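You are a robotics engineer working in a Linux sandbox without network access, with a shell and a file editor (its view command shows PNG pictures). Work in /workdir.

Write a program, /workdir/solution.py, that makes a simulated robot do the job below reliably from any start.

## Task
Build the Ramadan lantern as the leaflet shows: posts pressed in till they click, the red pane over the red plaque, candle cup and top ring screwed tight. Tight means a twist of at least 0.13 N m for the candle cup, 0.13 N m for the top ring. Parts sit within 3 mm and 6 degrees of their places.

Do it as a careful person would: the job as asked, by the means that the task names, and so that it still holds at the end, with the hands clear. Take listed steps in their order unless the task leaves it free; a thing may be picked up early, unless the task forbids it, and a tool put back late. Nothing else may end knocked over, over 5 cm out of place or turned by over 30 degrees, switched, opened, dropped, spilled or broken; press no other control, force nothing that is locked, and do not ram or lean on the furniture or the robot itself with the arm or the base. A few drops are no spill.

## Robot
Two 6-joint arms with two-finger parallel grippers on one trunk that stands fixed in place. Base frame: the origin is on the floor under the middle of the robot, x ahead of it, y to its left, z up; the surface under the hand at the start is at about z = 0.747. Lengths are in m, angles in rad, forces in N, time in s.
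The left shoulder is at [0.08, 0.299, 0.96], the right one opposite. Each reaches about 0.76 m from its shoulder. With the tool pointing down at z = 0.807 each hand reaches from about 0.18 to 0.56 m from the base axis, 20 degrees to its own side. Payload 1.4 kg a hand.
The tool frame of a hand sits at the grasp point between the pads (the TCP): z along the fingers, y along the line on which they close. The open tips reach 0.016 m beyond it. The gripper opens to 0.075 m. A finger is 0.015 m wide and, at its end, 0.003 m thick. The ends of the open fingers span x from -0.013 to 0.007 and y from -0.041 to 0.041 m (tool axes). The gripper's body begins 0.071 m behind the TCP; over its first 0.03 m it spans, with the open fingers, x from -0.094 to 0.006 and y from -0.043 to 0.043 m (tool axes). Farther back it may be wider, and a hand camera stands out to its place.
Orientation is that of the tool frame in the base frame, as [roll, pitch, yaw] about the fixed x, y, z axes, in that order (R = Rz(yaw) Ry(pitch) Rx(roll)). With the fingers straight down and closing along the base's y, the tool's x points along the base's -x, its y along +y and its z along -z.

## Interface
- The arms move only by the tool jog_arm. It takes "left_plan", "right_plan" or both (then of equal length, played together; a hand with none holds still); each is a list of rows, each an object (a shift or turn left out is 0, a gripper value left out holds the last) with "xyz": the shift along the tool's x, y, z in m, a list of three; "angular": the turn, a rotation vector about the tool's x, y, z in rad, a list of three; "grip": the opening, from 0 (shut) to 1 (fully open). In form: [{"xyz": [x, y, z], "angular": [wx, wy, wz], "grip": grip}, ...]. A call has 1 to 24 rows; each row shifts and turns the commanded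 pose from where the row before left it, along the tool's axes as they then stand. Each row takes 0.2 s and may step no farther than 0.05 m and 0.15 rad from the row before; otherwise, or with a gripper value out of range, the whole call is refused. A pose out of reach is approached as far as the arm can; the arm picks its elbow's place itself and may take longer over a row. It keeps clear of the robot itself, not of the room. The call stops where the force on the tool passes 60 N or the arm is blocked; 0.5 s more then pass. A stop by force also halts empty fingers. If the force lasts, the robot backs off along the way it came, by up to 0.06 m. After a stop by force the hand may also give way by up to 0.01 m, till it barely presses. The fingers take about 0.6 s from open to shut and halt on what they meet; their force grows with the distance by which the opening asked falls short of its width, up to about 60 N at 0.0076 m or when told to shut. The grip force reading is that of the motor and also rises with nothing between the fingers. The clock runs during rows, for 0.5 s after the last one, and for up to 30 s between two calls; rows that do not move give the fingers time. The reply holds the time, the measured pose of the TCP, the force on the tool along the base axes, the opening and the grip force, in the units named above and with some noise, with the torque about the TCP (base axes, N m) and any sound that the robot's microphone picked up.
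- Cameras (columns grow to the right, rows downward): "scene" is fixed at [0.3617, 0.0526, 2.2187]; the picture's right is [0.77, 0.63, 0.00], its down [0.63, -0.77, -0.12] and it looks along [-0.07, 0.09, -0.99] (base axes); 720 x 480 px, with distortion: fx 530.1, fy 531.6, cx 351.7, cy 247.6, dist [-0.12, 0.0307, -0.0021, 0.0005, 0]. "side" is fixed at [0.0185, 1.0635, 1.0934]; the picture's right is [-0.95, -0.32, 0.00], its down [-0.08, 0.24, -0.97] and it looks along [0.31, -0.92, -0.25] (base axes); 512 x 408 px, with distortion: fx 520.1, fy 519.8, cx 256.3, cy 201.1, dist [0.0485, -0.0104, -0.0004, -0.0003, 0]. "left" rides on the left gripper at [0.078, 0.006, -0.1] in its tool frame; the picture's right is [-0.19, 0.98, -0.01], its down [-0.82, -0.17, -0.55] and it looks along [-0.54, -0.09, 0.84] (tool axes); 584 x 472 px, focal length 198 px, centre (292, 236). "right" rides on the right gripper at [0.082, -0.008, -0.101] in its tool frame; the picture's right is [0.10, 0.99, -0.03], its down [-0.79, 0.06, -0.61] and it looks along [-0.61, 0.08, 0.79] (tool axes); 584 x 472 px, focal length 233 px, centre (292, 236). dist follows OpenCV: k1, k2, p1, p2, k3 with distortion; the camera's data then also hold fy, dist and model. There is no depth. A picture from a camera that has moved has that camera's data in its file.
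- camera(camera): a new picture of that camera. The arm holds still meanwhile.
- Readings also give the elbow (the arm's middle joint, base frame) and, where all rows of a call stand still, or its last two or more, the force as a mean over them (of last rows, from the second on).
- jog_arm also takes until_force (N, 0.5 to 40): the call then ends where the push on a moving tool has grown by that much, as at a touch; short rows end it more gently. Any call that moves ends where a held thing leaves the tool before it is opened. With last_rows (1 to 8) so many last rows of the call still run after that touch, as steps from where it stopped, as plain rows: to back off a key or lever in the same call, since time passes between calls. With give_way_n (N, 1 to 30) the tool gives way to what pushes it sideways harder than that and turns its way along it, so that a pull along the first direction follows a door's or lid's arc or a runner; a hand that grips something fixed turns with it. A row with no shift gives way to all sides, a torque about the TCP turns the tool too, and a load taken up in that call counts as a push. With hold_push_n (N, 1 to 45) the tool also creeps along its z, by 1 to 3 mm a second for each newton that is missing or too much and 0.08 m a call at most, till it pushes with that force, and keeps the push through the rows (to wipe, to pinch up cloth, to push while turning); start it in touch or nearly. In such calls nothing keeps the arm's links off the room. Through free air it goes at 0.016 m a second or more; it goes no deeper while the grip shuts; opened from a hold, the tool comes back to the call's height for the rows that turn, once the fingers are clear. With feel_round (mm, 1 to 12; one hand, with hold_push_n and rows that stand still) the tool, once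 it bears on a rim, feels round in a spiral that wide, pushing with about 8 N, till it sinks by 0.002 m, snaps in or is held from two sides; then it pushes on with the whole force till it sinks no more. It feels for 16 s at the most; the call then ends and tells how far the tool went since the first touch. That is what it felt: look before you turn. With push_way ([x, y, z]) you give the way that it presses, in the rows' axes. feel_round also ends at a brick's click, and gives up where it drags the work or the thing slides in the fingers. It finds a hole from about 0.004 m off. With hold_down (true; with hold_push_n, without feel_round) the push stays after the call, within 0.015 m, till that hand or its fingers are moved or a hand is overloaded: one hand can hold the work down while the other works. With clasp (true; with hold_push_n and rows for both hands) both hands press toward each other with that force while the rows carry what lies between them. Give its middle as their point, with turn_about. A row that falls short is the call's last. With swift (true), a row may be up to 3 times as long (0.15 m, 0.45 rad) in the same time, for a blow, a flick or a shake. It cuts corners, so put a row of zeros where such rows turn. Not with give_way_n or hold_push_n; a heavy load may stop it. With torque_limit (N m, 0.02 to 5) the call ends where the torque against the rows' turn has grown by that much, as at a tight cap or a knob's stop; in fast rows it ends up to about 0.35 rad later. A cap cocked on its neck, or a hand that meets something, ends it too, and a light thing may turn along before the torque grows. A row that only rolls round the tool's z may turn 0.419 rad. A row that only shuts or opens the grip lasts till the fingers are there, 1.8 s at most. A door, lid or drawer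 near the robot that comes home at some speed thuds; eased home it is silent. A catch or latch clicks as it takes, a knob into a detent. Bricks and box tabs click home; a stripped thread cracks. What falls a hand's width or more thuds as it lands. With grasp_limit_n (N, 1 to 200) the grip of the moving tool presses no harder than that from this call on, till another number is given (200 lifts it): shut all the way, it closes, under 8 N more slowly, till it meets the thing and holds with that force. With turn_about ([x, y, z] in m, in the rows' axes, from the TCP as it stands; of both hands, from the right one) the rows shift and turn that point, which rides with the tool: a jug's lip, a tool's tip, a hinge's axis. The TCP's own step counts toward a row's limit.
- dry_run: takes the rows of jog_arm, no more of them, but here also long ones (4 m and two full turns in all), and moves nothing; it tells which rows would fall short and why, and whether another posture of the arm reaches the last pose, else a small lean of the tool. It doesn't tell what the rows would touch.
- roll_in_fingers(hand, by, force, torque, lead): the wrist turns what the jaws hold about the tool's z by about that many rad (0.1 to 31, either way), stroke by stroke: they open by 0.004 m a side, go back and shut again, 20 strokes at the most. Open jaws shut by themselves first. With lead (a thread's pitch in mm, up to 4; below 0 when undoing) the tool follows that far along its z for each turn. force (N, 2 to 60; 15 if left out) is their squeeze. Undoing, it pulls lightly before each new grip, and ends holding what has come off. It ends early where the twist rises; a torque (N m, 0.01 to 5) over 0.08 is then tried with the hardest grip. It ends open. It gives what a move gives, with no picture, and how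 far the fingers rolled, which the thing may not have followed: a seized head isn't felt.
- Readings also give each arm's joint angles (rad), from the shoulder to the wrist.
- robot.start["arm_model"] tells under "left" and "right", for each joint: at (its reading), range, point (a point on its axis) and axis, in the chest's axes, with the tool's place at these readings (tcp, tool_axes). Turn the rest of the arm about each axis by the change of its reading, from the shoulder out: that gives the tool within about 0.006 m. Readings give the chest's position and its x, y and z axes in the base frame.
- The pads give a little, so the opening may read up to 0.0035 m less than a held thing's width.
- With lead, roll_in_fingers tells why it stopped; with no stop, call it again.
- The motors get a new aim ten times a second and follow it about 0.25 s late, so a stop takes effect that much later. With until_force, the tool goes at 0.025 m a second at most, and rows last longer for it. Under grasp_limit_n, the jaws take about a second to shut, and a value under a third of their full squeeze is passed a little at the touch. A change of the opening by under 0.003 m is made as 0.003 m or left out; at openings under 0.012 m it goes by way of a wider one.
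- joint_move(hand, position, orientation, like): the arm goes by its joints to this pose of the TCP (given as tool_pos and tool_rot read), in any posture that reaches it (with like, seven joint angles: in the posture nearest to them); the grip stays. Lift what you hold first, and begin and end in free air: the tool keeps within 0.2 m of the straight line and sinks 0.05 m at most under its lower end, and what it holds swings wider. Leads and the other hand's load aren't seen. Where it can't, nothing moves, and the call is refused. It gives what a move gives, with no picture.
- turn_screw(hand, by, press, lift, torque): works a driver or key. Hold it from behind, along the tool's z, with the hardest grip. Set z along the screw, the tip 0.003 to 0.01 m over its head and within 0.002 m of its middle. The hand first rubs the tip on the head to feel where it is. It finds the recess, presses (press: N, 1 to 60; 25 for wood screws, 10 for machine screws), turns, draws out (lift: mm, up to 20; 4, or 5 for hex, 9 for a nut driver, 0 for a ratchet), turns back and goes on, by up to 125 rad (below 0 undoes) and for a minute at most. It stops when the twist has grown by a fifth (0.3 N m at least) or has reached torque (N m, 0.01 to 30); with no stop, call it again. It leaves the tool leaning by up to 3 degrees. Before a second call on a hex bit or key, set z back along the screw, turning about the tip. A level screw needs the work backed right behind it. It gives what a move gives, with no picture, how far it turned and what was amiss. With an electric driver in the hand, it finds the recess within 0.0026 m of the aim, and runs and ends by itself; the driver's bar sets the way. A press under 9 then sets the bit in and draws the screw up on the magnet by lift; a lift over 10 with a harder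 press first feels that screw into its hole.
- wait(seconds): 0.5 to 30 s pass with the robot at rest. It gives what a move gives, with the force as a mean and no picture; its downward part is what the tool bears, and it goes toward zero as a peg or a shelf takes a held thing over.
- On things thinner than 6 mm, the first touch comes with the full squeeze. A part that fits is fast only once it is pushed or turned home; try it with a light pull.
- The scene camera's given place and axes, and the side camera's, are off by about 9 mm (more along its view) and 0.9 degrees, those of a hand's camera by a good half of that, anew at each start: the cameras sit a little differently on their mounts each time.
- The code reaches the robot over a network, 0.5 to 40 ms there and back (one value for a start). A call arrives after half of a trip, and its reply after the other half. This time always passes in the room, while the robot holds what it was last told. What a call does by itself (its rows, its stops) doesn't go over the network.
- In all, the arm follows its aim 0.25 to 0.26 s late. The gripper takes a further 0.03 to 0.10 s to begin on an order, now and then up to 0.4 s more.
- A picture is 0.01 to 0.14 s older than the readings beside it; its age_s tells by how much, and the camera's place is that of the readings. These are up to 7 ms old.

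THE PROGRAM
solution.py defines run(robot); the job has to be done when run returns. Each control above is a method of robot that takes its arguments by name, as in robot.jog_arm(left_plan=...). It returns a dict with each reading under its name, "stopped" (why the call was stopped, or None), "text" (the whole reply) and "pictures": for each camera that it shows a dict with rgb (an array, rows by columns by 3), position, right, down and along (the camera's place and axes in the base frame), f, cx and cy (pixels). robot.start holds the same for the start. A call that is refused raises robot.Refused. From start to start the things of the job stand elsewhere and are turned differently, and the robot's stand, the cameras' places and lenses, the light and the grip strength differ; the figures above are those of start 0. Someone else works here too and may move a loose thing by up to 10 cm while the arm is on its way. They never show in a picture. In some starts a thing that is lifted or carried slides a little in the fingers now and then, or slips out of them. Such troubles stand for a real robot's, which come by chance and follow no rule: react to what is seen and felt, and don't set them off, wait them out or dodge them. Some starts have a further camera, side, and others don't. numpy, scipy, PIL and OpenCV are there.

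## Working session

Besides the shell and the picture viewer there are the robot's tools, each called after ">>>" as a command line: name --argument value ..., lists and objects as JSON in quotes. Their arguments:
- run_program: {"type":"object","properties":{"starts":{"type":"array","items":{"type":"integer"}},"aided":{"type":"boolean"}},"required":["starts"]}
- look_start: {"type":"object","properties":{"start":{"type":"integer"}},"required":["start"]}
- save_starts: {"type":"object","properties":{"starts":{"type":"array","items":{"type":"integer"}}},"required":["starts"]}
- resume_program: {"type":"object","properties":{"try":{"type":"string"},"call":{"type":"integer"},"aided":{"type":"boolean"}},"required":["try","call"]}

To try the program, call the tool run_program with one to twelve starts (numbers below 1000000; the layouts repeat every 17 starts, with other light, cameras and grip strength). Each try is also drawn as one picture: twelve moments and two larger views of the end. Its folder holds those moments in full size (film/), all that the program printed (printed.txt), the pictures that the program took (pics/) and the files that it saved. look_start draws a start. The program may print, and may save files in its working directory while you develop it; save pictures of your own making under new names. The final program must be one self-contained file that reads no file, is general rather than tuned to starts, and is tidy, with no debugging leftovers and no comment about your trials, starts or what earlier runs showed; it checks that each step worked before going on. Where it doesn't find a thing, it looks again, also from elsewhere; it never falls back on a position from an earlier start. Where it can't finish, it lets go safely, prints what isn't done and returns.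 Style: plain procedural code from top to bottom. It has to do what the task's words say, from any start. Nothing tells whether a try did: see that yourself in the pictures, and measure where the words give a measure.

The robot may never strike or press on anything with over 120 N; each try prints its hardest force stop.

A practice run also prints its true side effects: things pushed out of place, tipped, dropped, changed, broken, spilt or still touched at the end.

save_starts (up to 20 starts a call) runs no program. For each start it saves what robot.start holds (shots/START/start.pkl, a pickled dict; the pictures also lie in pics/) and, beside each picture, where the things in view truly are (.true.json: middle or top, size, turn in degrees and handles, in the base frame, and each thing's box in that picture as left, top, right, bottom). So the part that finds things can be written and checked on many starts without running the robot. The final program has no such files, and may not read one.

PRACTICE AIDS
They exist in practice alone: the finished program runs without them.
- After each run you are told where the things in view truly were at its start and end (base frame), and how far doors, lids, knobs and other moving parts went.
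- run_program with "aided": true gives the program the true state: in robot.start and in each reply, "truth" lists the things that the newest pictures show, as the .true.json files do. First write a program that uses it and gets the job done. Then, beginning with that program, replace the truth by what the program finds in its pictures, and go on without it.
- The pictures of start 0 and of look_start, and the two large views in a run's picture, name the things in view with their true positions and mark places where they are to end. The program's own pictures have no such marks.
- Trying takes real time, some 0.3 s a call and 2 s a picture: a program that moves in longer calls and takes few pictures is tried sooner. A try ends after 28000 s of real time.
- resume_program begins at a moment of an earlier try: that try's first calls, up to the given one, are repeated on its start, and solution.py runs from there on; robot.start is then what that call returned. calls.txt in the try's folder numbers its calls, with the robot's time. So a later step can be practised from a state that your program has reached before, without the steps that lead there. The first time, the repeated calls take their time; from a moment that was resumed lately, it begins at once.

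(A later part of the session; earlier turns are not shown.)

```bash
cd /workdir && for s in 106 109; do n=$(grep -n "Trouble" runs/040_start$s/log.txt | head -1 | cut -d: -f1); echo "=== $s"; sed -n "$((n-6)),\$p" runs/040_start$s/log.txt | grep -v "^  File\|^    \|^Traceback\|^$\|^During" | cut -c1-170 | head -120; done
```

```text
=== 106
#88 == survey: sim 135s real 366s cpu 66s pics 42
#94 closer cup 1.054 [ 0.74  0.43 -0.34] [ 0.47 -0.22 -5.06]
#94 option 0.137 left 15.0 [ 0.  0. 23.]
#97 pregrasp 1.01 0.3 [-0.61  1.35 -0.61]
#102 gripped 0.03 F [-0.15  0.24  0.24] M [-0.01, -0.02, 0.03] w 0.029
#104    >> {'stopped': 'stopped in row 6 (left hand): the held thing left the tool; the commanded pose is now the measured one', 'stopped in row 6 (left hand)': 'the held
Trouble: the cup has slipped out.
#104 == trouble104: sim 194s real 457s cpu 74s pics 46
#111 closer cup 0.593 [28.53 -7.36 -2.07] [  0.53  -0.37 -13.09]
#124    try cup [302.15 497.26 768.86] 0.635 0.3
#124    try cup [300.89 498.02 770.37] 0.997 0.3
#130 closer cup 0.99 [-0.14  0.62  0.66] [-14.11   5.74   0.3 ]
#130 option 1.183 left 60.0 [-0.6   1.73 24.06]
#133 pregrasp 0.821 0.3 [-0.35 -0.19  0.63]
#139 gripped 0.03 F [-2.48 -1.1   0.94] M [-0.02, 0.04, -0.01] w 0.029
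#145 == overcup: sim 287s real 670s cpu 99s pics 60
#147    lantern right 3 0.753 [-7.8   5.49  1.6 ] [ 0.1  -0.06  0.35]
#147    lantern left 46 0.593 [ 5.83 -4.06 -1.1 ] [-0.4   0.03 -0.72]
#147    held 1 0.674 [-0.93  3.97  1.21] [4.92 1.84 2.72]
#152    lantern right 0 0.847 [-0.23 -0.55  0.26] [-0.01  0.06  0.04]
#152    lantern left 1 0.731 [ 3.8  -0.02 -0.59] [ 0.43 -0.21  0.36]
#152    held 0 0.803 [ 0.12 -3.62  0.38] [-4.1  -0.75 -1.82]
#152    at [ 1.02 -0.46  5.31]
#154    tap [-0.   -1.53 -3.4 ] F [-6.1 -2.4  5.2] M [0.0, 0.14, 0.01] w 0.029
#156    lantern right 0 0.886 [ 0.8  -0.15  0.02] [-0.06  0.06  0.14]
#156    lantern left 0 0.758 [-0.15 -0.88 -0.97] [ 0.05  0.02 -0.18]
#156    held 0 0.837 [-0.18  0.07 -0.19] [-0.26  0.13  0.05]
#156    seen [ 0.77 -0.68 -2.65]
#159    lantern right 0 0.836 [0.08 0.05 0.1 ] [-0.   -0.05 -0.14]
#159    lantern left 0 0.758 [0.48 0.66 1.21] [ 0.02 -0.05  0.03]
#159    held 0 0.845 [ 0.65 -0.74  0.46] [-0.86 -0.12  0.72]
#159    at [ 0.41 -1.01  2.64]
#165      home [0.54 1.3  0.15] [-0.1, -0.4, 1.1]
#167    tap [-0.22  0.03 -5.67] F [-1.6  0.1 -0.5] M [-0.18, -0.19, -0.04] w 0.029
#169    lantern right 0 0.847 [-0.51  0.34 -0.16] [0.03 0.03 0.36]
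#169    lantern left 0 0.767 [-0.34 -1.43 -0.56] [-0.04  0.02 -0.17]
#169    held 0 0.846 [-0.68  0.55 -0.21] [ 0.27 -0.36 -1.02]
#169    seen [ 0.26 -0.15 -5.16]
#175    lantern right 0 0.844 [ 0.15  0.13 -0.06] [ 0.01 -0.02 -0.12]
#175    lantern left 0 0.834 [0.07 0.04 0.26] [-0.02  0.06  0.09]
#175 seated cup 1.055 [-0.06 -0.23  4.3 ] [-0.19  0.17  0.  ]
#175    TRUE []
#175 strokes left 3.6 0.25
#180    lantern left 0 0.751 [-0.3   0.28 -0.62] [-0.03  0.21  0.01]
#184    lantern left 0 0.793 [-1.31 -0.11 -0.19] [-0.13  0.05  0.21]
#184    on stud 0.724 [0.   0.   4.33] [ 0. -0. -0.]
#184    TRUE []
#197 stroke left 3.6 [0.09, 0.07, 0.05, 0.03, 0.03, 0.03, 0.07, 0.02, 0.08, 0.04] 0.029 [2.2, 0.9, 8.6]
#202    lantern left 1 0.736 [-0.3   0.09  0.63] [ 0.39 -0.08 -0.21]
#202    on stud 0.72 [0.   0.   4.19] [0. 0. 0.]
#202    TRUE []
#215 stroke left 3.6 [0.08, 0.03, 0.02, 0.03, 0.06, 0.03, 0.06, 0.03, 0.06, 0.05] 0.029 [-2.2, -1.2, 7.9]
#220    lantern left 2 0.722 [-0.81  0.67 -0.65] [ 0.05  0.11 -0.02]
#220    on stud 0.751 [0.   0.   3.87] [-0.  0.  0.]
#220    TRUE []
#233 stroke left 3.6 [0.02, 0.04, 0.08, 0.08, 0.03, 0.07, 0.03, 0.03, -0.01, 0.05] 0.029 [-3.1, -0.4, 11.0]
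#238    lantern left 5 0.686 [ 0.69 -0.6   0.02] [ 0.02 -0.07 -0.05]
#238    on stud 0.731 [0.   0.   3.42] [-0.  0.  0.]
#238    TRUE []
#251 stroke left 3.6 [0.07, 0.05, 0.07, 0.07, 0.02, 0.03, 0.04, -0.01, 0.04, 0.03] 0.029 [-3.6, -2.0, 7.7]
#256    lantern left 6 0.67 [-0.    0.23 -0.62] [ 0.23  0.13 -0.11]
#256    on stud 0.747 [0.   0.   2.97] [-0.  0.  0.]
#256    TRUE []
#270 stroke left 3.6 [0.05, 0.05, 0.06, 0.08, 0.08, 0.02, 0.03, 0.01, 0.04, 0.01] 0.029 [1.2, -0.8, 10.3]
#275    lantern left 10 0.628 [-0.29  0.06  0.85] [-0.3  -0.01  0.06]
#275    on stud 0.71 [0.   0.   2.24] [-0.  0.  0.]
#275    TRUE []
#289 stroke left 3.6 [0.06, 0.04, 0.06, 0.04, 0.08, 0.04, 0.04, -0.01, -0.01, 0.04] 0.029 [-4.7, -2.3, 11.5]
#294    lantern left 3 0.712 [-0.03  0.26 -0.38] [-0.01  0.02 -0.02]
#294    on stud 0.718 [0.   0.   1.79] [-0.  0.  0.]
#294    TRUE []
#306 stroke left 3.6 [0.05, -0.02, 0.04, 0.03, 0.07, 0.03, -0.01, 0.04, 0.04, 0.06] 0.029 [-1.2, -0.7, 10.8]
#311    lantern left 5 0.685 [ 0.52  0.65 -0.05] [ 0.09 -0.1   0.22]
#311    on stud 0.681 [0.   0.   1.29] [ 0. -0.  0.]
#311    TRUE []
#321 stroke left 3.6 [0.07, 0.09, 0.06, 0.08, 0.39, 0.78] 0.029 [-2.7, -1.8, 25.1]
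#326    lantern left 2 0.724 [ 0.91 -0.41  0.91] [-0.42 -0.47 -2.47]
#326    TRUE []
#326 down by [0.   0.   0.75]
#326 spot 2.968 [0.27 0.2  0.19 0.31 0.21 0.17 0.16]
#326 slide 0.0 left [-103.48  -19.98    0.  ] [ 0.   -0.   -1.05]
#328    lantern left 0 0.756 [-0.06 -0.01  0.14] [0.04 0.11 0.03]
#331    lantern left 2 0.717 [ 0.23 -0.8  -1.03] [ 0.02 -0.04 -0.12]
#331    on stud 0.541 [0.   0.   0.61] [ 0. -0. -0.]
#331    TRUE []
#334 carried [-1.85 -1.13 -4.51] F [-4.5 -0.5 -9.2] M [0.0, -0.07, 0.02] w 0.029
#335 carried [-3.64  0.69 -3.26] F [  5.7   1.8 -11.1] M [-0.04, 0.04, 0.0] w 0.029
#336 carried [-3.65  0.93  0.71] F [-1.2 -2.3 -0.3] M [0.37, -0.13, -0.01] w 0.029
#338 stroke left 0.4 [0.33, 0.72] 0.029 [-1.9, -1.9, 24.4]
#342    lantern left 0 0.777 [-0.54 -0.63 -0.36] [ 0.   -0.23 -1.72]
#342    TRUE []
#342 == cup: sim 533s real 1088s cpu 126s pics 85
#349 closer candle 0.839 [ 0.39 -0.76  0.07] [ 0.06 -0.18 -8.42]
#349 option 3.979 left 61.093 [-3.55 -0.49 36.98]
#352 pregrasp 0.723 0.152 [1.   1.96 1.24]
#357      home [ 1.17 -0.14  2.16] [-9.4, 0.2, 1.5]
#360      home [-0.76  0.59 -1.12] [5.4, 0.6, -1.5]
#363 gripped 0.021 F [-0.43  0.14  1.01] M [-0.01, 0.02, 0.0] w 0.02
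#369 == overcandle: sim 583s real 1184s cpu 136s pics 90
#371    lantern right 0 0.765 [ 1.5   5.12 -1.25] [0.01 0.23 0.13]
#371    lantern left 1 0.729 [-2.41 -3.43  0.65] [ 0.08 -0.25  0.16]
#371    held 1 0.686 [ 0.98 -0.3   2.26] [ 0.02 -1.45  7.89]
#375    lantern right 0 0.816 [-0.2  0.2 -0.1] [0.05 0.06 0.03]
#375    lantern left 0 0.768 [ 0.52 -0.41 -0.09] [ 0.14  0.15 -0.25]
#375    held 0 0.661 [-0.16 -0.16  0.97] [-0.02  2.57 -0.04]
#375    at [-0.51  0.01  7.93]
#381      home [ 0.69 -0.37 -0.48] [0.7, 2.5, -1.5]
#383    tap [ 0.08 -0.34 -4.33] F [-0.5  0.3  1.7] M [-0.01, 0.04, 0.02] w 0.02
#385    lantern right 0 0.811 [ 0.17 -0.33  0.19] [-0.08 -0.01  0.01]
#385    lantern left 3 0.708 [ 0.48 -0.35 -0.15] [ 0.01 -0.05 -0.08]
#385    held 0 0.743 [ 0.25 -0.02  0.39] [ 0.06  0.14 -0.04]
#385    seen [-0.49 -0.03 -3.98]
#386    down [-0.46  0.05  1.52] F [-1.6  0.2  3.1] M [0.06, 0.08, 0.0] w 0.02
#390    lantern right 0 0.798 [-0.18  0.26 -0.14] [ 0.06  0.02 -0.01]
#390    lantern left 0 0.751 [-0.38  0.24  0.37] [-0.16 -0.08  0.15]
#390 seated candle 0.722 [-0.29 -0.13  2.36] [0.61 0.81 0.03]
#390    TRUE []
#390 == candle: sim 599s real 1219s cpu 140s pics 98
#401 closer post 3 1.086 [-0.08 -1.84 -0.78] [-0.15 -0.05 -3.93]
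#401 option 0.177 left 15.0 [ 0.  0. 90.]
=== 109
#405 == post 3: sim 661s real 1555s cpu 210s pics 105
#415 closer post 1 1.173 [1.72 0.3  0.73] [ 0.08 -0.34  2.38]
#415 option 0.184 left 15.0 [ 0.  0. 90.]
#418 pregrasp 1.145 0.3 [-1.19  1.03  0.49]
#424 gripped 0.017 F [-0.32  0.46  1.81] M [-0.07, 0.03, -0.01] w 0.016
#427    >> {'stopped': 'stopped in row 8 (left hand): the held thing left the tool; the commanded pose is now the measured one', 'stopped in row 8 (left hand)': 'the held
Trouble: the post 1 has slipped out.
#427 == trouble427: sim 702s real 1614s cpu 218s pics 109
#436    lantern left 1 0.738 [ 1.62 -0.78 -0.43] [-0.06 -0.44 -0.22]
#436    lantern left 0 0.828 [-0.78  1.35  1.07] [0.11 0.57 0.36]
#436    lantern left 0 0.798 [ 2.47 -1.73 -0.78] [ 0.21 -0.22  0.55]
#436 seated post 1 0.475 [-3.07 -0.57  0.39] [ 0.13  1.39 -3.48]
#443 closer post 1 0.293 [-0.4  -8.41 11.33] [-0.57 -1.18 -5.2 ]
#456    try post 1 [270.32 -88.95 810.63] 0.361 0.111
#456    try post 1 [457.38  96.33 748.78] 0.946 0.3
#462 closer post 1 0.969 [ -20.86 -136.81   -9.1 ] [ -5.56  -8.74 179.03]
#462 option 1.129 left 60.0 [ 0.    1.68 90.97]
#465 pregrasp 1.073 0.3 [-1.84  2.19  0.19]
#472 gripped 0.017 F [-2.01  0.09  1.38] M [-0.02, 0.01, -0.01] w 0.016
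#479 == overpost 1: sim 852s real 1919s cpu 282s pics 126
#481    lantern right 2 0.826 [-2.64  1.7  -0.34] [-0.4   0.38 -0.68]
#481    lantern left 0 0.761 [-1.1  -1.39  0.91] [ 0.04 -0.08 -0.14]
#481    held 1 0.855 [-0.02 -0.82 -0.22] [ 0.32  0.   -0.08]
#487    lantern right 0 0.816 [-0.14 -0.06  0.17] [ 0.01 -0.02  0.  ]
#487    lantern left 0 0.828 [1.23 0.39 0.13] [ 0.11 -0.08  0.17]
#487    held 0 0.925 [ 0.18 -0.61  0.54] [-0.1  -0.07  0.1 ]
#487    at [-1.37  0.08  4.81]
#489    tap [-0.77 -0.36 -6.31] F [-0.5  0.4  1.4] M [0.01, 0.05, -0.05] w 0.016
#491    lantern right 0 0.81 [0.01 0.1  0.03] [ 0.06 -0.   -0.01]
#491    lantern left 0 0.816 [-0.09 -0.11 -0.17] [-0.01 -0.    0.05]
#491    held 0 0.913 [-0.09 -0.23 -0.49] [-0.2   0.11  0.06]
#491    seen [-0.74 -0.55 -6.69]
#492    down [ 1.29 -1.91  1.34] F [ 0.1 -0.5 -3.1] M [-0.08, -0.05, -0.02] w 0.016
#493    press 6 F [-0.7 -0.4  6.8] M [0.04, 0.01, 0.0] w 0.016
#494    press 11 F [-0.7 -0.4 10.2] M [0.07, 0.09, 0.0] w 0.016
#495    press 17 F [-1.3  0.6 17.8] M [0.18, 0.09, 0.05] w 0.016
#496    press 24 F [ 1.  0. 18.] M [-0.06, 0.07, -0.03] w 0.016
#497    press 32 F [-5.5  0.1 29.3] M [0.22, -0.27, 0.21] w 0.016
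#498    press 40 F [-0.7  1.7 37.3] M [0.21, 0.03, 0.01] w 0.016
#499    press 48 F [-4.9  0.9 41.7] M [0.1, -0.22, 0.08] w 0.016
Trouble: the post 1 doesn't click.
#500 == trouble500: sim 871s real 1960s cpu 286s pics 132
#506 == overpost 1: sim 888s real 1997s cpu 288s pics 133
#508    lantern right 0 0.857 [-1.23  2.   -1.48] [-0.19  0.35  0.02]
#508    lantern left 0 0.815 [ 1.63 -1.2   1.45] [ 0.25 -0.33  0.17]
#508    held 1 0.931 [-0.11  1.52  0.23] [ 0.54  0.18 -0.27]
#514    lantern right 0 0.857 [-0.02  0.03 -0.13] [-0.    0.06 -0.  ]
#514    lantern left 0 0.829 [-0.43 -1.   -0.02] [-0.12 -0.06 -0.12]
#514    held 0 0.887 [ 0.2   0.15 -0.29] [-0.08 -0.13  0.13]
#514    at [1.25 0.56 5.41]
#516    tap [ 0.16  0.06 -5.76] F [ 0.3 -0.1  0.8] M [0.05, 0.07, 0.01] w 0.016
#518    lantern right 0 0.856 [-0.1  -0.04  0.07] [-0.02 -0.    0.03]
#518    lantern left 0 0.766 [0.31 0.7  0.41] [-0.11  0.01 -0.12]
#518    held 0 0.913 [-0.2  -0.34 -0.15] [-0.21  0.08 -0.15]
#518    seen [-0.43 -1.   -6.31]
#519    down [ 0.5  -0.66  0.56] F [0.  0.4 1.3] M [0.05, 0.03, 0.04] w 0.016
#520    press 6 F [0.2 1.  6.8] M [0.24, 0.07, 0.03] w 0.016
#521    press 11 F [ 2.8 -0.1  6. ] M [-0.06, -0.14, -0.05] w 0.016
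#522    press 17 F [-0.4 -0.5 14.5] M [0.14, -0.05, 0.07] w 0.016
#523    press 24 F [ 0.3 -0.1 17.5] M [-0.12, 0.02, -0.01] w 0.016
#524    press 32 F [-1.6  0.2 29.6] M [0.29, -0.08, 0.07] w 0.016
#525    press 40 F [-4.9  1.7 38.7] M [0.31, -0.19, 0.13] w 0.016
#526    press 48 F [-0.8  0.  39. ] M [-0.31, -0.32, 0.05] w 0.016
Trouble: the post 1 doesn't click.
#527 == trouble527: sim 906s real 2041s cpu 291s pics 139
#532 == overpost 1: sim 920s real 2069s cpu 293s pics 140
#534    lantern right 0 0.852 [-0.07  1.14 -1.92] [-0.1   0.31 -0.04]
#534    lantern left 0 0.803 [ 0.14 -1.37  1.6 ] [ 0.1  -0.27  0.14]
#534    held 1 0.907 [-0.01  1.21  0.58] [ 0.81 -0.01  0.14]
#539    lantern right 0 0.838 [-0.04 -0.02 -0.04] [-0.    0.02  0.01]
#539    lantern left 0 0.807 [0.23 0.68 0.3 ] [ 0.06 -0.07  0.05]
#539    held 0 0.916 [-0.03  0.54  0.16] [-0.16  0.03 -0.07]
#539    at [-0.82 -0.13  5.01]
#542    tap [-0.49 -0.07 -4.94] F [-0.3  0.9  0.9] M [0.02, 0.04, -0.01] w 0.016
#544    lantern right 0 0.845 [-0.01  0.03  0.  ] [0.   0.02 0.02]
#544    lantern left 0 0.819 [-0.36 -1.   -0.07] [ 0.06 -0.12 -0.04]
#544    held 0 0.909 [-0.02 -0.57  0.18] [-0.07 -0.01  0.1 ]
#544    seen [ 0.03  0.24 -4.65]
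#545    down [-0.4  -0.33  1.38] F [0.  0.7 0.7] M [-0.01, 0.02, -0.02] w 0.016
#546    press 6 F [-0.2  1.6  9. ] M [0.24, 0.07, -0.01] w 0.016
#547    press 11 F [ 0.2  0.8 13.5] M [0.19, 0.06, -0.02] w 0.016
#548    press 17 F [-0.1  1.5 18. ] M [0.25, 0.12, 0.0] w 0.016
#549    press 24 F [ 0.2 -2.1 16.2] M [-0.22, 0.01, 0.06] w 0.016
#550    press 32 F [ 0.4 -3.4 25.2] M [-0.08, 0.06, 0.05] w 0.016
#551    press 40 F [-1.1 -1.4 32.8] M [-0.05, -0.07, 0.04] w 0.016
#552    press 48 F [ 0.8 -1.4 40.9] M [0.13, 0.11, 0.01] w 0.016
Trouble: the post 1 doesn't click.
#553 == trouble553: sim 939s real 2114s cpu 296s pics 146
#558 == overpost 1: sim 953s real 2140s cpu 298s pics 147
#560    lantern right 0 0.851 [-0.24  1.2  -1.26] [-0.19  0.34 -0.23]
#560    lantern left 0 0.798 [ 0.75 -0.38  0.66] [ 0.28 -0.18  0.29]
#560    held 1 0.836 [ 0.03  0.71 -0.68] [ 0.73 -0.01 -0.01]
#566    lantern right 0 0.852 [ 0.05 -0.03 -0.27] [-0.04  0.06 -0.03]
#566    lantern left 0 0.776 [-0.45 -0.51  0.94] [-0.04 -0.17 -0.17]
#566    held 0 0.866 [0.05 0.62 0.89] [-0.05  0.03  0.02]
#566    at [-0.41  1.42  5.75]
#572      home [ 0.33  0.48 -0.18] [0.4, -1.9, -3.6]
#574    tap [-0.55  0.52 -4.25] F [0.7 0.2 1. ] M [0.02, 0.05, -0.01] w 0.016
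#576    lantern right 0 0.846 [-0.    0.05 -0.01] [0.02 0.01 0.02]
#576    lantern left 0 0.809 [-0.2  -0.3  -0.06] [-0.04 -0.03  0.02]
#576    held 0 0.933 [-0.21 -0.88 -1.77] [-0.19 -0.06 -0.14]
#576    seen [-0.49 -0.13 -5.94]
#577    down [-1.03  0.11  1.04] F [ 0.  -0.8  0.4] M [0.01, 0.04, -0.01] w 0.016
#578    press 6 F [-2.7  1.8  6.9] M [0.09, 0.03, 0.02] w 0.016
#579    press 11 F [-1.6 -0.1 10.2] M [0.07, -0.02, 0.04] w 0.016
#580    press 17 F [-2.7  1.5 18.5] M [0.37, -0.04, 0.08] w 0.016
#581    press 24 F [-0.9 -1.7 15. ] M [-0.18, -0.05, 0.04] w 0.016
#582    press 32 F [-0.7 -3.6 17.3] M [-0.52, -0.4, 0.02] w 0.016
#583    press 40 F [-1.  -4.3 27.1] M [-0.27, -0.32, 0.14] w 0.016
#584    press 48 F [ 1.1 -3.6 35.5] M [-0.28, -0.01, -0.02] w 0.016
Trouble: the post 1 doesn't click.
#585 == trouble585: sim 974s real 2186s cpu 301s pics 153
#591 == overpost 1: sim 1020s real 2326s cpu 339s pics 154
#593    lantern right 0 0.832 [-0.17  1.45 -1.16] [-0.17  0.15  0.02]
#593    lantern left 0 0.788 [-0.71 -1.87  0.9 ] [ 0.14 -0.06 -0.09]
#593    held 1 0.884 [0.22 0.41 0.85] [ 0.26 -0.06  0.12]
#598    lantern right 0 0.826 [ 0.01 -0.06 -0.08] [0.02 0.02 0.05]
#598    lantern left 0 0.813 [1.32 1.31 0.77] [-0.07 -0.1   0.08]
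#598    held 0 0.919 [-0.24  0.15  0.06] [-0.05  0.11 -0.02]
#598    at [-1.25  0.05  4.33]
```

```bash
cd /workdir && cat src/b_shapes.py src/e_finding.py
```

```text
# ---------------------------------------------------------------- shapes
# Parts are given in mm, upright, from the middle of their foot. A solid is the convex hull of some corners.

FACES = 14
PLINTH_TOP, SOCKET, STUD = 20.0, 42.0, 10.0
PEG, POST_TOP, POST_HALF = 12.0, 121.0, 8.0
PANE_HALF, PANE_TOP = 37.25, 108.0
CUP_FLOOR, CUP_TOP, CANDLE_TOP = 16.0, 32.0, 58.0
SKIRT, EAVE, RIDGE, DOME_TOP = 8.0, 11.5, 47.0, 77.5
LOOP_MIDDLE, LOOP, WIRE = 29.5, 14.0, 2.8
BOARD = 12.0
PAGE_HALF, PAGE_HEIGHT, PAGE_LEAN = 210.0, 300.0, np.radians(30)

# Round pieces as (bottom, top, bottom radius, top radius); square ones likewise with half their width.
ROUND = {'plinth': [(PLINTH_TOP, PLINTH_TOP + STUD, 3, 3)],
         'cup': [(0, 14, 9, 9), (14, CUP_TOP, 16, 16)],
         'candle': [(0, CANDLE_TOP, 11, 11)],
         'roof': [(RIDGE, 52, 15.7, 15.7), (52, 54.5, 15.7, 21.2), (54.5, 67, 21.2, 21.2), (67, DOME_TOP, 21.2, 11.2),
                  (DOME_TOP, DOME_TOP + STUD, 3, 3)],
         'ring': [(0, 11, 10.8, 10.8), (11, 15.5, 10.8, 6)]}
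SQUARE = {'plinth': [(0, 2, 66, 66), (2, 8, 66, 60), (8, PLINTH_TOP, 60, 60)],
          'post': [(0, PEG, 4.5, 4.5), (PEG, POST_TOP, POST_HALF, POST_HALF)],
          'roof': [(0, SKIRT, 53, 53), (SKIRT, EAVE, 60, 60), (EAVE, RIDGE, 60, 17)]}
SYMMETRY = {'plinth': 4, 'cup': 0, 'candle': 0, 'post': 4, 'pane': 2, 'roof': 4, 'ring': 2}
SHAPES = {}


def rectangle(x0, x1, y0, y1, z):
    return np.array([(x0, y0, z), (x1, y0, z), (x1, y1, z), (x0, y1, z)], float)


def square(half, z):
    return rectangle(-half, half, -half, half, z)


def block(x0, x1, y0, y1, z0, z1):
    return np.vstack([rectangle(x0, x1, y0, y1, z0), rectangle(x0, x1, y0, y1, z1)])


def circle(radius, z, count=12):
    a = np.arange(count) * 2 * np.pi / count
    return np.c_[radius * np.cos(a), radius * np.sin(a), np.full(count, z)]


def faces_of(corners):
    planes = np.unique(ConvexHull(corners).equations.round(6) + 0.0, axis=0)
    return planes[np.arange(FACES) % len(planes)]


def skin_of(solids, spacing):
    """Points all over some solids."""
    points = [np.vstack(solids)]
    for corners in solids:
        a, b = np.triu_indices(len(corners), 1)
        between = np.linspace(corners[a], corners[b], int(np.ptp(corners, axis=0).max() / spacing) + 3).reshape(-1, 3)
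        points.append(between[distance(between, faces_of(corners)[None]) > -0.5 * MM])
    points = np.vstack(points)
    return points[np.unique((points / spacing).round(), axis=0, return_index=True)[1]]


def edge(a, b, spacing):
    """Marks along a straight edge: each is a point and the edge's direction."""
    a, b = np.asarray(a, float), np.asarray(b, float)
    count = max(2, round(norm(b - a) / spacing))
    return np.c_[np.linspace(a, b, count + 2)[1:-1], np.tile(unit(b - a), (count, 1))]


def rim(corners, spacing):
    return np.vstack([edge(a, b, spacing) for a, b in zip(corners, np.roll(corners, -1, 0))])


def ribs(lower, upper, spacing):
    return np.vstack([edge(a, b, spacing) for a, b in zip(lower, upper)])


def hoop(radius, z, count=20):
    points = circle(radius, z, count)
    return np.c_[points, unit(np.cross(UP, points))]


def roof_stars():
    """Marks on the dark stars of the roof's four slopes."""
    star = circle(1, 0, 16) * np.tile([[1], [0.575]], (8, 1))
    marks = np.vstack([rim(radius * star + [x, y, 0], 9)[::3]
                       for x, y, radius in ((0, 31.7, 8.5), (-28.2, 12.4, 5.3), (28.2, 12.4, 5.3))])
    marks = marks.reshape(-1, 2, 3) @ rx(np.arctan2(RIDGE - EAVE, 43)).T + [[0, -60, EAVE], [0, 0, 0]]
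    return np.vstack([(marks @ rz(k * QUARTER).T).reshape(-1, 6) for k in range(4)])


def make_shapes(scale):
    """Fills SHAPES with each kind's solids, skin and fixed edges, in metres."""
    solids = {kind: [np.vstack([circle(a, z0), circle(b, z1)]) for z0, z1, a, b in ROUND.get(kind, [])]
              + [np.vstack([square(a, z0), square(b, z1)]) for z0, z1, a, b in SQUARE.get(kind, [])]
              for kind in SYMMETRY}
    pane = block(-PANE_HALF, PANE_HALF, -1.5, 1.5, 0, PANE_TOP)
    page = rectangle(-PAGE_HALF, PAGE_HALF, 0, PAGE_HEIGHT, 0) @ rx(QUARTER - PAGE_LEAN).T
    ruled = np.array([[(x, 7, 0), (x, 269, 0)] for x in (-120.3, -40.1, 40.1, 120.3)]
                     + [[(-200, y, 0), (200, y, 0)] for y in (138, 269)]) @ rx(QUARTER - PAGE_LEAN).T
    solids['pane'] = [pane]
    solids['leaflet'] = [np.vstack([page, page[:2] + [0, 195, 0]])]
    solids['ring'] += [block(LOOP - WIRE, LOOP + WIRE - 1, 1 - WIRE, WIRE - 1, -6, 6) @ ry(k * np.pi / 4).T
                       + LOOP_MIDDLE * UP for k in range(8)]
    edges = {'plinth': [rim(square(60, PLINTH_TOP), 7), rim(square(60, 8), 20), rim(square(66, 2), 14)]
             + [rim(square(4.9, PLINTH_TOP) + corner, 3) for corner in square(SOCKET, 0)],
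             'cup': [hoop(16, CUP_TOP, 28), hoop(12.5, CUP_TOP), hoop(16, 14), hoop(9, 0)],
             'candle': [hoop(11, CANDLE_TOP), hoop(11, 0)],
             'post': [ribs(rectangle(-x, x, -y, y, PEG), rectangle(-x, x, -y, y, POST_TOP - 6), spacing)
                      for x, y, spacing in ((POST_HALF, POST_HALF, 6), (POST_HALF, 2, 14), (2, POST_HALF, 14))]
             + [rim(square(POST_HALF, PEG), 4), rim(square(4, POST_TOP), 4), rim(square(3.5, 0), 3),
                ribs(square(4.5, 1), square(4.5, PEG), 3)] + [rim(square(7, POST_TOP), 2)[k::7] for k in (0, 6)],
             'pane': [ribs(pane[:4], pane[4:], 6), rim(pane[:4], 7), rim(pane[4:], 5)],
             'roof': [rim(square(60, SKIRT), 8), rim(square(60, EAVE), 8), rim(square(53, 0), 10), roof_stars(),
                      ribs(square(60, EAVE), square(17, RIDGE), 6), hoop(11.2, DOME_TOP, 12)],
             'ring': [hoop(10.8, 0), hoop(10.8, 11)],
             'leaflet': [rim(page, 12)] + [edge(a, b, 25) for a, b in ruled]}
    for kind in solids:
        size = MM if kind == 'leaflet' else scale * MM
        scaled = [corners * size for corners in solids[kind]]
        SHAPES[kind] = {'faces': np.array([faces_of(corners) for corners in scaled]),
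                        'skin': skin_of(scaled, 0.002 + np.ptp(np.vstack(scaled), axis=0).max() / 12),
                        'edges': np.vstack(edges[kind]) * np.repeat([size, 1], 3)}
    WORLD['mm'] = scale * MM


def outline(kind, eye):
    """A part's edges and the flanks of its round pieces, as seen from a point in the part's own frame."""
    mm, marks = WORLD['mm'], [np.zeros((0, 6))]
    eye = eye / mm
    for z0, z1, a, b in ROUND.get(kind, []):
        facing = (a + (b - a) * (eye[2] - z0) / (z1 - z0)) / (norm(eye[:2]) + 1e-9)
        if abs(facing) < 1:
            for side in (-1, 1):
                out = rz(bearing(eye) + side * np.arccos(facing))[:, 0]
                marks.append(edge(a * out + z0 * UP, b * out + z1 * UP, 3))
    if kind == 'ring':
        core = hoop(LOOP, 0, 24).reshape(-1, 2, 3) @ rx(QUARTER).T
        points, along = core[:, 0] + LOOP_MIDDLE * UP, core[:, 1]
        marks += [np.c_[points + side * unit(np.cross(along, eye - points)), along] for side in (-WIRE, WIRE)]
    return np.vstack([SHAPES[kind]['edges'], np.vstack(marks) * np.repeat([mm, 1], 3)])


def gripper(hand, width):
    """The shape of a hand in its tool frame: two solids for each finger, then rail, motor and camera."""
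    key = (hand, round(width / (2 * MM)))
    if key not in SHAPES:
        solids, half = [], key[1]
        for side in (-1, 1):
            cuts = [rectangle(back, 6.5, side * half, side * (half + thick), z)
                    for z, back, thick in ((15.5, -4, 2.5), (-25, -46, 13), (-59, -92, 28))]
            solids += [np.vstack(cuts[:2]), np.vstack(cuts[1:])]
        camera = apply(ARM[hand]['bracket'], block(-14, 14, -14, 14, -32, -2) * MM) / MM
        solids += [block(-94, 7, -48, 48, -86, -59), block(-92, -60, -17, 17, -115, -86),
                   np.vstack([circle(30, -86), circle(30, -200)]) + [-44, 0, 0], camera,
                   np.vstack([camera[:4], block(-20, -15, -5, 5, -122, -112)[::2]])]
        solids = [corners * MM for corners in solids]
        fingers, body = skin_of(solids[0:3:2], 0.007), skin_of(solids[1:2] + solids[3:], 0.016)
        SHAPES[key] = {'solids': solids, 'faces': np.array([faces_of(corners) for corners in solids]),
                       'fingers': fingers, 'body': body, 'skin': np.vstack([fingers, body])}
    return SHAPES[key]


def placed(faces, T):
    return faces @ inv(T)


def distance(points, faces):
    """About how far each point lies outside the nearest of some solids."""
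    heights = faces[..., :3].reshape(-1, 3) @ np.transpose(points) + faces[..., 3].reshape(-1, 1)
    return heights.reshape(len(faces), FACES, len(points)).max(1).min(0, initial=1.0)


def hidden(points, eye, faces, graze=0.4 * MM):
    """Which points lie behind one of some solids."""
    at_eye = (faces[..., :3] @ eye + faces[..., 3] + graze)[..., None]
    at_point = faces[..., :3] @ points.T + faces[..., 3:] + graze
    crossing = at_eye / (at_eye - at_point + 1e-12)
    enters = np.where(at_eye > 0, np.where(at_point > 0, 2, crossing), 0).max(1)
    leaves = np.where((at_eye <= 0) & (at_point > 0), crossing, 1).min(1)
    return (enters < leaves).any(0)


def solids_of(things):
    return np.vstack([np.zeros((0, FACES, 4))] + [placed(SHAPES[t['kind']]['faces'], t['T']) for t in things])


# ---------------------------------------------------------------- finding things by colour and shape

CELL = 0.003
PANE_COLOURS = ('red', 'green', 'blue', 'yellow')
POSTS = ('post 1', 'post 2', 'post 3', 'post 4')
PARTS = ('roof', *POSTS, *PANE_COLOURS, 'candle', 'cup', 'ring')
LAYERS = np.arange(27) * 2 * CELL
# How each kind can rest on a level top; all but the ring are laid out upright.
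RESTS = {kind: [np.eye(3), rx(QUARTER)] for kind in ('post', 'pane', 'candle')}
RESTS.update(plinth=[np.eye(3)], roof=[np.eye(3), rx(2.18)], cup=[np.eye(3), rx(1.1), rx(QUARTER), rx(np.pi)],
             ring=[rx(1.81), rx(1.45) @ rz(0.6), rx(1.45) @ rz(-0.6), np.eye(3)])


def learn_greys(views):
    """Each camera's colour cast, from its own grey fingers."""
    for hand in HANDS:
        own = [view for view in views if view['hand'] == hand]
        fingers = cv2.erode(1 - beside_gripper(own[0], 1), np.ones((25, 25), np.uint8)) > 0
        grey = np.median([np.median(view['rgb'][fingers], axis=0) / np.median(view['rgb'][fingers]) for view in own], 0)
        ARM[hand]['grey'] = (grey / grey.mean()).astype(np.float32)


def likeness(view, colour, rgb):
    """How much some pixels of a view look like a colour, from 0 to 1."""
    r, g, b = np.log(rgb / ARM[view['hand']]['grey'] + 6).transpose(2, 0, 1)
    if colour == 'red':
        value = np.minimum(r - g - 0.45, 2.5 * (r - g) - (r - b)) / 0.5
    elif colour == 'green':
        value = (g - np.maximum(r, b + 0.1)) / 0.3
    elif colour == 'blue':
        value = (b - g - 0.3) / 0.4
    elif colour == 'white':
        value = np.exp(np.minimum(r, b)) / 200
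    else:
        value = np.minimum(r - b - 0.45, 4 * (0.66 * (r - b) - r + g)) / 0.9
    return np.clip(value, 0, 1)


def seen_on(plane, size, cell, view, picture):
    """A picture as it falls on a plane; rows run along the plane's x, columns along its y."""
    P = (inv(view['T']) @ plane)[:3, [1, 0, 3]] * [cell, cell, 1]
    H = np.array([[view['f'], 0, CENTRE[0]], [0, view['f'], CENTRE[1]], [0, 0, 1]]) @ P
    flat = cv2.warpPerspective(picture, H, (size[1], size[0]), flags=cv2.INTER_LINEAR | cv2.WARP_INVERSE_MAP)
    flat[H[2, 0] * np.arange(size[1]) + H[2, 1] * np.arange(size[0])[:, None] + H[2, 2] < 0.02] = 0
    return flat


def trust_in(view, level):
    """How much each pixel counts: the hand not at all; on a level plane the near ones most, the leaflet not."""
    weight = beside_gripper(view, 4).astype(np.float32)
    if level:
        eye, way = view['T'][:3, 3], rays(view, np.indices((59, 73))[::-1].reshape(2, -1).T * 8 + 3.5)
        nearness = np.exp(-0.7 * (norm(way[:, :2]) / np.maximum(-way[:, 2], 0.01)) ** 2)
        nearness[hidden(eye + 2 * way, eye, np.vstack([solids_of([THINGS['leaflet']]), view['hands']]))] = 0
        weight *= cv2.resize(nearness.reshape(59, 73).astype(np.float32), SIZE)
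    return weight


def below(view, plane, size, cell):
    """The first and last cells of the part of a grid that lies near a view."""
    return np.clip((apply(inv(plane), view['T'][:3, 3])[:2] + [[-0.5], [0.5]]) / cell, 0, size).astype(int)


def mosaic(views, picture_of, planes, size, cell=CELL):
    """The mean of the views' pictures on some planes."""
    total = np.zeros((len(planes), *size, np.atleast_3d(picture_of(views[0])).shape[2] + 1), np.float32)
    for view in views:
        low, high = below(view, planes[0], size, cell)
        if np.all(high > low):
            weight = trust_in(view, planes[0][2, 2] > 0.9)
            weighted = np.dstack([np.atleast_3d(picture_of(view)) * weight[..., None], weight]).astype(np.float32)
            for plane, part in zip(planes, total[:, low[0]:high[0], low[1]:high[1]]):
                part += seen_on(plane @ shift(*low * cell, 0), high - low, cell, view, weighted)
    return total[..., :-1] / (total[..., -1:] + 0.02)


def bench():
    """The strip of the table in front of the leaflet, as a patch: its corner's pose and its size in cells."""
    corner = THINGS['leaflet']['T'] @ shift(-0.6, -0.42, 0)
    return raised(corner, WORLD['table'] - corner[2, 3]), np.array([400, 170])


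def patch_around(point, reach):
    return shift(point[0] - reach, point[1] - reach, WORLD['table']), np.full(2, int(2 * reach / CELL))


def colour_volume(views, colour, patch, heights):
    planes = [raised(patch[0], height) for height in heights]
    return mosaic(views, lambda view: np.sqrt(likeness(view, colour, view['rgb'])), planes, patch[1])[..., 0]


def level_edges(views, patch, height):
    """The level edges at a height, as complex numbers: twice the angle of the edge's normal, and as their
    length how well the views agree on it."""
    plane, size = patch[0] @ shift(-CELL / 4, -CELL / 4, height), patch[1]
    total, count = np.zeros(2 * size, np.complex64), np.full(2 * size, 0.3, np.float32)
    for view in views:
        low, high = below(view, plane, 2 * size, CELL / 2)
        if np.all(high > low + 2):
            flat, weight = (seen_on(plane @ shift(*low * CELL / 2, 0), high - low, CELL / 2, view, picture)
                            for picture in (np.sqrt(view['rgb'] + np.float32(4)), np.sqrt(trust_in(view, True))))
            twice = sum(np.moveaxis((cv2.Sobel(flat, -1, 0, 1) + 1j * cv2.Sobel(flat, -1, 1, 0)) ** 2, 2, 0))
            weight = cv2.erode(weight, np.ones((5, 5), np.uint8))
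            total[low[0]:high[0], low[1]:high[1]] += weight * twice / (np.abs(twice) + 4)
            count[low[0]:high[0], low[1]:high[1]] += weight
    return (total / count).reshape(size[0], 2, size[1], 2).mean((1, 3))


def resting(kind, R):
    """The pose of a part that is turned by R and rests on a level top, with its middle over the origin."""
< truncated lines 298-333 >
        inside, around = cloud[(gap < 0) & (gap > -0.008)][:90], cloud[(gap > 0.006) & (gap < 0.016)][:130]
        if cells is None:
            layer = volume[int((inside[:, 2].mean() + 0.009) / (2 * CELL))]
            width = 2 * int(np.ptp(inside[:, :2], axis=0).min() / CELL / 2) + 1
            cells = best_cells(cv2.blur(layer, (width, width)) - cv2.blur(layer, (2 * width + 5, 2 * width + 5)), 4000)
        turns = np.arange(24) * np.pi / 12 if R[2, 2] < 0.9 else np.arange(9 if SYMMETRY[kind] else 1) * np.pi / 18
        for T in [pose(rz(turn), height * UP) for turn in turns for height in (0, BOARD * WORLD['mm'])]:
            fill, halo = (look_up(root, cells, apply(T, p)[:, [2, 0, 1]] / CELL / [2, 1, 1]) for p in (inside, around))
            scores.append(fill.mean(1) - np.square(np.square(halo)).mean(1) ** 0.25)
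            poses.append(T @ rest['T'])
    return best_places(kind, patch, cells, poses, scores)


def places_by_rim(name, views, patch, edges_at):
    """Where level edges and the colour at them look like a standing pane's or candle's top, or the ring's loop."""
    kind, mm = kind_of(name), WORLD['mm']
    if kind == 'ring':
        marks, heights = np.vstack([hoop(LOOP + k * WIRE, 0) for k in (-1, 0, 1)]), np.array([7, 13, 19]) * mm
        hanging = pose(rx(QUARTER)) @ shift(0, 0, -LOOP_MIDDLE * mm)
    else:
        marks = edge([-PANE_HALF, 0, 0], [PANE_HALF, 0, 0], 3) if kind == 'pane' else hoop(11, 0)
        heights = np.add([0, BOARD], PANE_TOP if kind == 'pane' else CANDLE_TOP) * mm
        hanging = shift(0, 0, -heights[0])
    width, inward, power = {'pane': (3, 0.7, 1), 'candle': (9, 0.7, 3), 'ring': (13, 1, 1)}[kind]
    tints = colour_volume(views, colour_of(name), patch, heights - 3 * mm)
    layers, poses, scores = list(zip(heights, map(edges_at, heights), tints)), [], []
    cells = best_cells(sum(cv2.blur(np.abs(edges) * tint ** 2, (width, width)) for _, edges, tint in layers), 5000)
    for height, edges, tint in layers:
        for turn in np.arange(48 if kind == 'pane' else 1) * np.pi / 48:
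            offsets, along = (marks[:, :3] @ rz(turn).T)[:, :2] * mm / CELL, marks[:, 3:] @ rz(turn).T
            met = (-look_up(edges, cells, offsets) * (along[:, 0] - 1j * along[:, 1]) ** 2).real.mean(1)
            scores.append(met * look_up(tint, cells, inward * offsets).mean(1) ** power)
            poses.append(pose(rz(turn), height * UP) @ hanging)
    return best_places(kind, patch, cells, poses, scores)


def colour_of(name):
    return {'candle': 'white'}.get(name, name if name in PANE_COLOURS else 'brass')


def kind_of(name):
    return 'pane' if name in PANE_COLOURS else name.split()[0]


def contrast(thing, views, most=0.3):
    """How much more of its colour a thing shows than what is seen just beside it."""
    own, sums = solids_of([thing]), np.zeros((2, 2))
    for view in views:
        eye, pixels = view['T'][:3, 3], project(view, skin(thing))
        low, high = np.clip([pixels.min(0) - 6, pixels.max(0) + 6], 0, SIZE - 1)
        pixels = np.random.default_rng(0).uniform(low, high, (400, 2))
        near, far = (eye + rays(view, pixels) * (norm(middle(thing) - eye) + more) for more in (0, 0.15))
        free = ~hidden(near, eye, in_the_way(view, all_but(thing)))
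        looks = likeness(view, colour_of(thing['name']), sample(view['rgb'], pixels[None], cv2.INTER_LINEAR))[0]
        beside = hidden(far, eye, own, -6 * MM) & ~hidden(far, eye, own, -1.5 * MM)
        sums += [(looks[free & part].sum(), (free & part).sum()) for part in (hidden(far, eye, own), beside)]
    return min(np.subtract(*sums[:, 0] / (sums[:, 1] + 5)), most)


def gleam(view):
    """How much brassier or brighter each pixel is than its surroundings."""
    looks = np.dstack([255 * likeness(view, 'brass', view['rgb']), view['rgb']]).astype(np.uint8)
    more = looks.astype(np.float32) - cv2.medianBlur(looks, 61)
    shine = cv2.morphologyEx(np.maximum(more[..., 1], 0), cv2.MORPH_TOPHAT, np.ones((7, 7), np.uint8))
    return cv2.GaussianBlur(np.clip(np.maximum(more[..., 0] / 255, shine / 80), 0, 0.6), (0, 0), 1.0)


def likeliest_rings(thing, views):
    """By random trial, the poses near a rough one in which the ring covers the most brass and the least else.
    It can't lie with its loop on edge."""
    rng, mm, T = np.random.default_rng(0), WORLD['mm'], thing['T']
    balls = np.vstack([circle(LOOP, 0, 20) @ rx(QUARTER) + LOOP_MIDDLE * UP, *(circle(8, z, 8) for z in (2.8, 9))]) * mm
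    maps = [gleam(view) - 0.15 for view in views]
    pivots = apply(T, LOOP_MIDDLE * mm * UP), middle(thing)
    poses = np.array([about(pivot, rz(k * np.pi / 10)) @ T for pivot in pivots for k in range(20)])
    for spread in 0.82 ** np.arange(12):
        moves = np.tile(np.eye(4), (800, 1, 1))
        moves[:, :3, :3] = Rotation.from_rotvec(rng.normal(0, spread, (800, 3)) * [0.15, 0.15, 0.4]).as_matrix()
        moves[:, :3, 3] = rng.normal(0, 0.003 * spread, (800, 3)) + 0.02 * (UP - moves[:, :3, 2])
        poses = poses[np.arange(800) % 40] @ moves
        worth = -99.0 * (np.abs(poses[:, 2, 0]) > 0.72)
        cloud = balls @ poses[:, :3, :3].transpose(0, 2, 1) + poses[:, None, :3, 3]
        for view, looks in zip(views, maps):
            pixels = project(view, cloud)
            flat = (pixels @ [1, 1j] * norm(view['T'][:3, 3] - T[:3, 3]) / view['f']).astype(np.complex64)
            crowding = np.maximum(1 - np.abs(flat[:, None] - flat[:, :, None]) / 0.007, 0).sum(1)
            worth += (sample(looks, pixels, cv2.INTER_LINEAR) / crowding).sum(1)
        poses = poses[np.argsort(-worth)[:40]]
    return poses[::6]


def likely_poses(thing):
    """A rough pose and those that it is easily mistaken for."""
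    T, kind = thing['T'], thing['kind']
    if T[2, 2] < 0.9:
        return [raised(about(middle(thing), rotmat(turn * T[:3, 1])) @ T @ shift(0, 0, along * MM), height * MM)
                for turn, along, height in product((0, np.pi), (0, -6, 6), (0, 8))]
    levels = [T] + [raised(T, WORLD['table'] + height - T[2, 3]) for height in (0, BOARD * MM)]
    moves = [shift(x * MM, 0, 0) for x in (0, -7, 7)] if kind == 'pane' else [pose(rz(k * np.pi / 8)) for k in range(4)]
    return [level @ move for level in levels for move in moves] if kind in ('post', 'pane') else [T]


def settle(thing, views, hops=0):
    """Fits a thing that is known only roughly; returns how well its edges and its colour bear the result out."""
    views, kind, spread, reaches = best_views(thing, views, 8), thing['kind'], (5, 5, 3, 0.3, 0.3, 12), (4, 3, 2)
    if kind == 'ring':
        spread, reaches = (1.5, 1.5, 1.5, 6, 6, 6), (2.5, 2)
    elif kind == 'roof' or thing['T'][2, 2] < 0.9:
        spread, hops = (6, 6, 6, 6, 6, 10), 3 * hops
    starts = likeliest_rings(thing, views[:5]) if kind == 'ring' else likely_poses(thing)
    fit_from(starts, [thing], views[:5], spread, (8, 6, 4, 3, 2) if kind in ('plinth', 'roof') else reaches, hops=hops,
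             bonus=lambda: contrast(thing, views, 1) / 2 if hops and kind != 'candle' else 0)
    return fit([thing], views, spread, (2, 2, 1.5))[0] + contrast(thing, views)


def doubtful(name, score):
    """Whether a fit's score is one that another thing, such as a wooden holder, could get too."""
    return score < (0.62 if name == 'candle' else 0.75)


def search(name, views, places):
    """Tries a part at some places in turn, and notes the one where it fits best."""
    best = 0.58
    for tries, T in enumerate(places):
        thing = {'name': name, 'kind': kind_of(name), 'T': T}
        score = settle(thing, views)
        note('   try', name, middle(thing) * 1000, score, contrast(thing, best_views(thing, views, 8)), level=2)  # DEV
        thing['score'] = score  # DEV
        if score > best:
            best, THINGS[name] = score, {**thing, 'gone': doubtful(name, score)}
        if name in THINGS and not doubtful(name, best - 0.15 + 0.025 * tries) or tries > 10:
            break


def find_parts(names, views, patch, fallen=False):
    """Looks for some parts on a patch of the table; returns the names of those that it misses."""
    volume = cache(lambda colour: colour_volume(views, colour, patch, LAYERS) ** 3)
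    edges_at = cache(lambda height: level_edges(views, patch, height))
    for name in names:
        THINGS.pop(name, None)
        kind, colour, places = kind_of(name), colour_of(name), []
        rests = [[R] for R in RESTS[kind]] if fallen else [RESTS[kind][:3 if kind == 'ring' else 1]]
        if colour == 'brass' or fallen:
            places += [places_by_body(kind, some, patch, volume(colour)) for some in rests]
        if kind in ('pane', 'candle', 'ring'):
            places.append(places_by_rim(name, views, patch, edges_at))
        search(name, views, [T for row in zip_longest(*places) for T in row if T is not None])
    return [name for name in names if name not in THINGS]


def find_leaflet(views, points):
    """Finds the leaning plane that holds most features, and the page from how they spread in it."""
    points, best = points[(points[:, 2] > WORLD['table'] - 0.04) & (norm(points[:, :2]) < 1.1)], (0, None, None)
    for turn in np.radians(np.arange(-170, -10, 0.5)):
        R = rz(turn) @ rx(QUARTER - PAGE_LEAN)
        depth = points @ R[:, 2]
        close = np.exp(-((depth - depth[:, None]) / 0.004) ** 2)
        if close.sum(1).max() > best[0]:
            best = (close.sum(1).max(), R, points[close[close.sum(1).argmax()] > 0.3])
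    _, R, printed = best
    printed = printed[np.all(np.abs((printed - np.median(printed, 0)) @ R) < [0.3, 0.22, 1], axis=1)]
    normal = np.linalg.svd(printed - printed.mean(0))[2][2]
    R = rotmat(np.cross(R[:, 2], normal) * np.sign(R[:, 2] @ normal)) @ R
    low, high = np.percentile(printed @ R, [2, 98], axis=0)
    page = pose(R, R @ ((low + high) / 2 - [0, PAGE_HEIGHT * MM / 2, 0]))
    leaflet = THINGS['leaflet'] = {'name': 'leaflet', 'kind': 'leaflet', 'T': page @ pose(rx(PAGE_LEAN - QUARTER))}
    views = best_views(leaflet, views, 10)
    for step, reaches in ((0.015, (8, 5, 3)), (0.006, (5, 4, 3, 2))):
        starts = [shift(*R @ [x, y, 0]) @ leaflet['T'] for x, y in product((-step, 0, step), repeat=2)]
        fit_from(starts, [leaflet], views[:6], (10, 10, 1, 0.2, 0.2, 2), reaches, page)
    return fit([leaflet], views, (4, 4, 2, 0.5, 0.5, 1), frame=page)[0] > 0.4


def read_leaflet(views):
    """The panes' colours in the order back, left, right, front, from the leaflet's fifth and sixth picture."""
    leaflet = THINGS['leaflet']
    page, views = leaflet['T'] @ pose(rx(QUARTER - PAGE_LEAN)), best_views(leaflet, views, 6)
    patches = [page @ shift(x * MM, y * MM, 0) for x, y in ((165, 208), (141, 204), (-154, 66), (-90, 225))]
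    colours = np.median(mosaic(views, lambda view: view['rgb'], patches, np.array([12, 18]), MM), axis=(1, 2))
    r, g, b = np.log((colours[:3] + 6) / (colours[3] + 6)).T
    looks = {'green': g - (r + b) / 2, 'blue': b - g, 'yellow': r - (g + b) / 2}
    note('leaflet', looks, level=2)  # DEV
    return (*max(permutations(looks), key=lambda order: sum(looks[c][i] for i, c in enumerate(order))), 'red')


def level_on(thing, views):
    """Turns the frame so that a thing stands level in it, and takes the table's height from its foot."""
    motion = about(thing['T'][:3, 3], rotmat(np.cross(thing['T'][:3, 2], UP)))
    for holder, key in [(arm, 'base') for arm in ARM.values()] + [(other, 'T') for other in THINGS.values()]:
        holder[key] = motion @ holder[key]
    place_views(views)
    WORLD['table'] = thing['T'][2, 3]


def find_plinth(views):
    """Finds the plinth, trying several sizes, and takes the size of all parts from it."""
    tried = []
    for scale in (0.94, 0.98, 1.02):
        make_shapes(scale)
        if not find_parts(['plinth'], views, bench()):
            plinth = THINGS['plinth']
            for _ in range(3):
                score, growth = fit([plinth], best_views(plinth, views, 16), (4, 4, 4, 0.3, 0.3, 3), growth=0.03)
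                make_shapes(WORLD['mm'] / MM * (1 + growth))
            tried.append((score, WORLD['mm'] / MM, plinth))
    if tried:
        note('plinth', [(round(a, 2), round(b, 3)) for a, b, _ in tried], level=2)  # DEV
        _, scale, THINGS['plinth'] = max(tried, key=lambda row: row[0])
        THINGS['plinth']['score'] = _  # DEV
        make_shapes(scale)
    return bool(tried)


def find_blocks(views, height, size, slack, count):
    """Finds the level rectangles of about a size that stand on the bench, such as the boards; returns their solids."""
    corner, cells = bench()[0] @ shift(-0.18, -0.03, 0), bench()[1] + [120, 40]
    edges, found, blocks = level_edges(views, (corner, cells), height), [], []
    half, leeway = (np.array(size) / 2 / CELL).round().astype(int), int(slack / CELL)
    for turn in np.radians(np.arange(-30, 30.1, 0.75)):
        T = about(np.r_[cells / 2, 0], rz(turn))
        along = cv2.warpAffine((edges * np.exp(-2j * turn)).real, T[[1, 0]][:, [1, 0, 3]], cells[::-1],
                               flags=cv2.INTER_LINEAR | cv2.WARP_INVERSE_MAP)
        lines = [cv2.blur(along, (2 * half[1] - 9, 1)), cv2.blur(-along, (1, 2 * half[0] - 9))]
        near = [np.sqrt(np.maximum(maximum_filter1d(lines[k], 2 * leeway + 1, k), 0)) for k in (0, 1)]
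        score = sum(np.roll(near[k], side * half[k], k) for k in (0, 1) for side in (-1, 1)) / 4
        for cell in best_cells(score * (score == maximum_filter1d(score.max(1), 150)[:, None]), count):
            steps = [cell[k] + side * half[k] + np.arange(-leeway, leeway + 1) for k in (0, 1) for side in (-1, 1)]
            cuts = [lines[0][:, cell[1]]] * 2 + [lines[1][cell[0]]] * 2
            sides = [step[cut.take(step, mode='clip').argmax()] for step, cut in zip(steps, cuts)]
            found.append((score[tuple(cell)], apply(corner, apply(T, block(*sides, -9, height / CELL)) * CELL)))
    for score, corners in sorted(found, key=lambda pair: -pair[0]):
        if score > 0.48 and len(blocks) < count and all(norm(corners.mean(0) - b.mean(0)) > 0.3 for b in blocks):
            note('block', score, corners.mean(0), level=2)  # DEV
            blocks.append(corners)
    return blocks


def turn_to_plaque(views):
    """Turns the plinth's frame so that the red plaque lies on its -y side; tells whether one side is clearly red."""
    plinth, mm, reds = THINGS['plinth'], WORLD['mm'], []
    for k in range(4):
        spots = apply(plinth['T'] @ pose(rz(k * QUARTER)), np.linspace([-18, -66, 14], [18, -66, 14], 9) * mm)
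        seen = [likeness(view, 'red', sample(view['rgb'], project(view, spots)[None])).mean() for view in views
                if share_seen(view, spots, THINGS.values()) > 0.8]
        reds.append(sum(seen) / (len(seen) + 1))
    move_to(WORLD['built'], plinth['T'] @ pose(rz(np.argmax(reds) * QUARTER)))
    note('plaque', np.array(reds))  # DEV
    return max(reds) > 0.1 + 1.5 * sorted(reds)[2]
```

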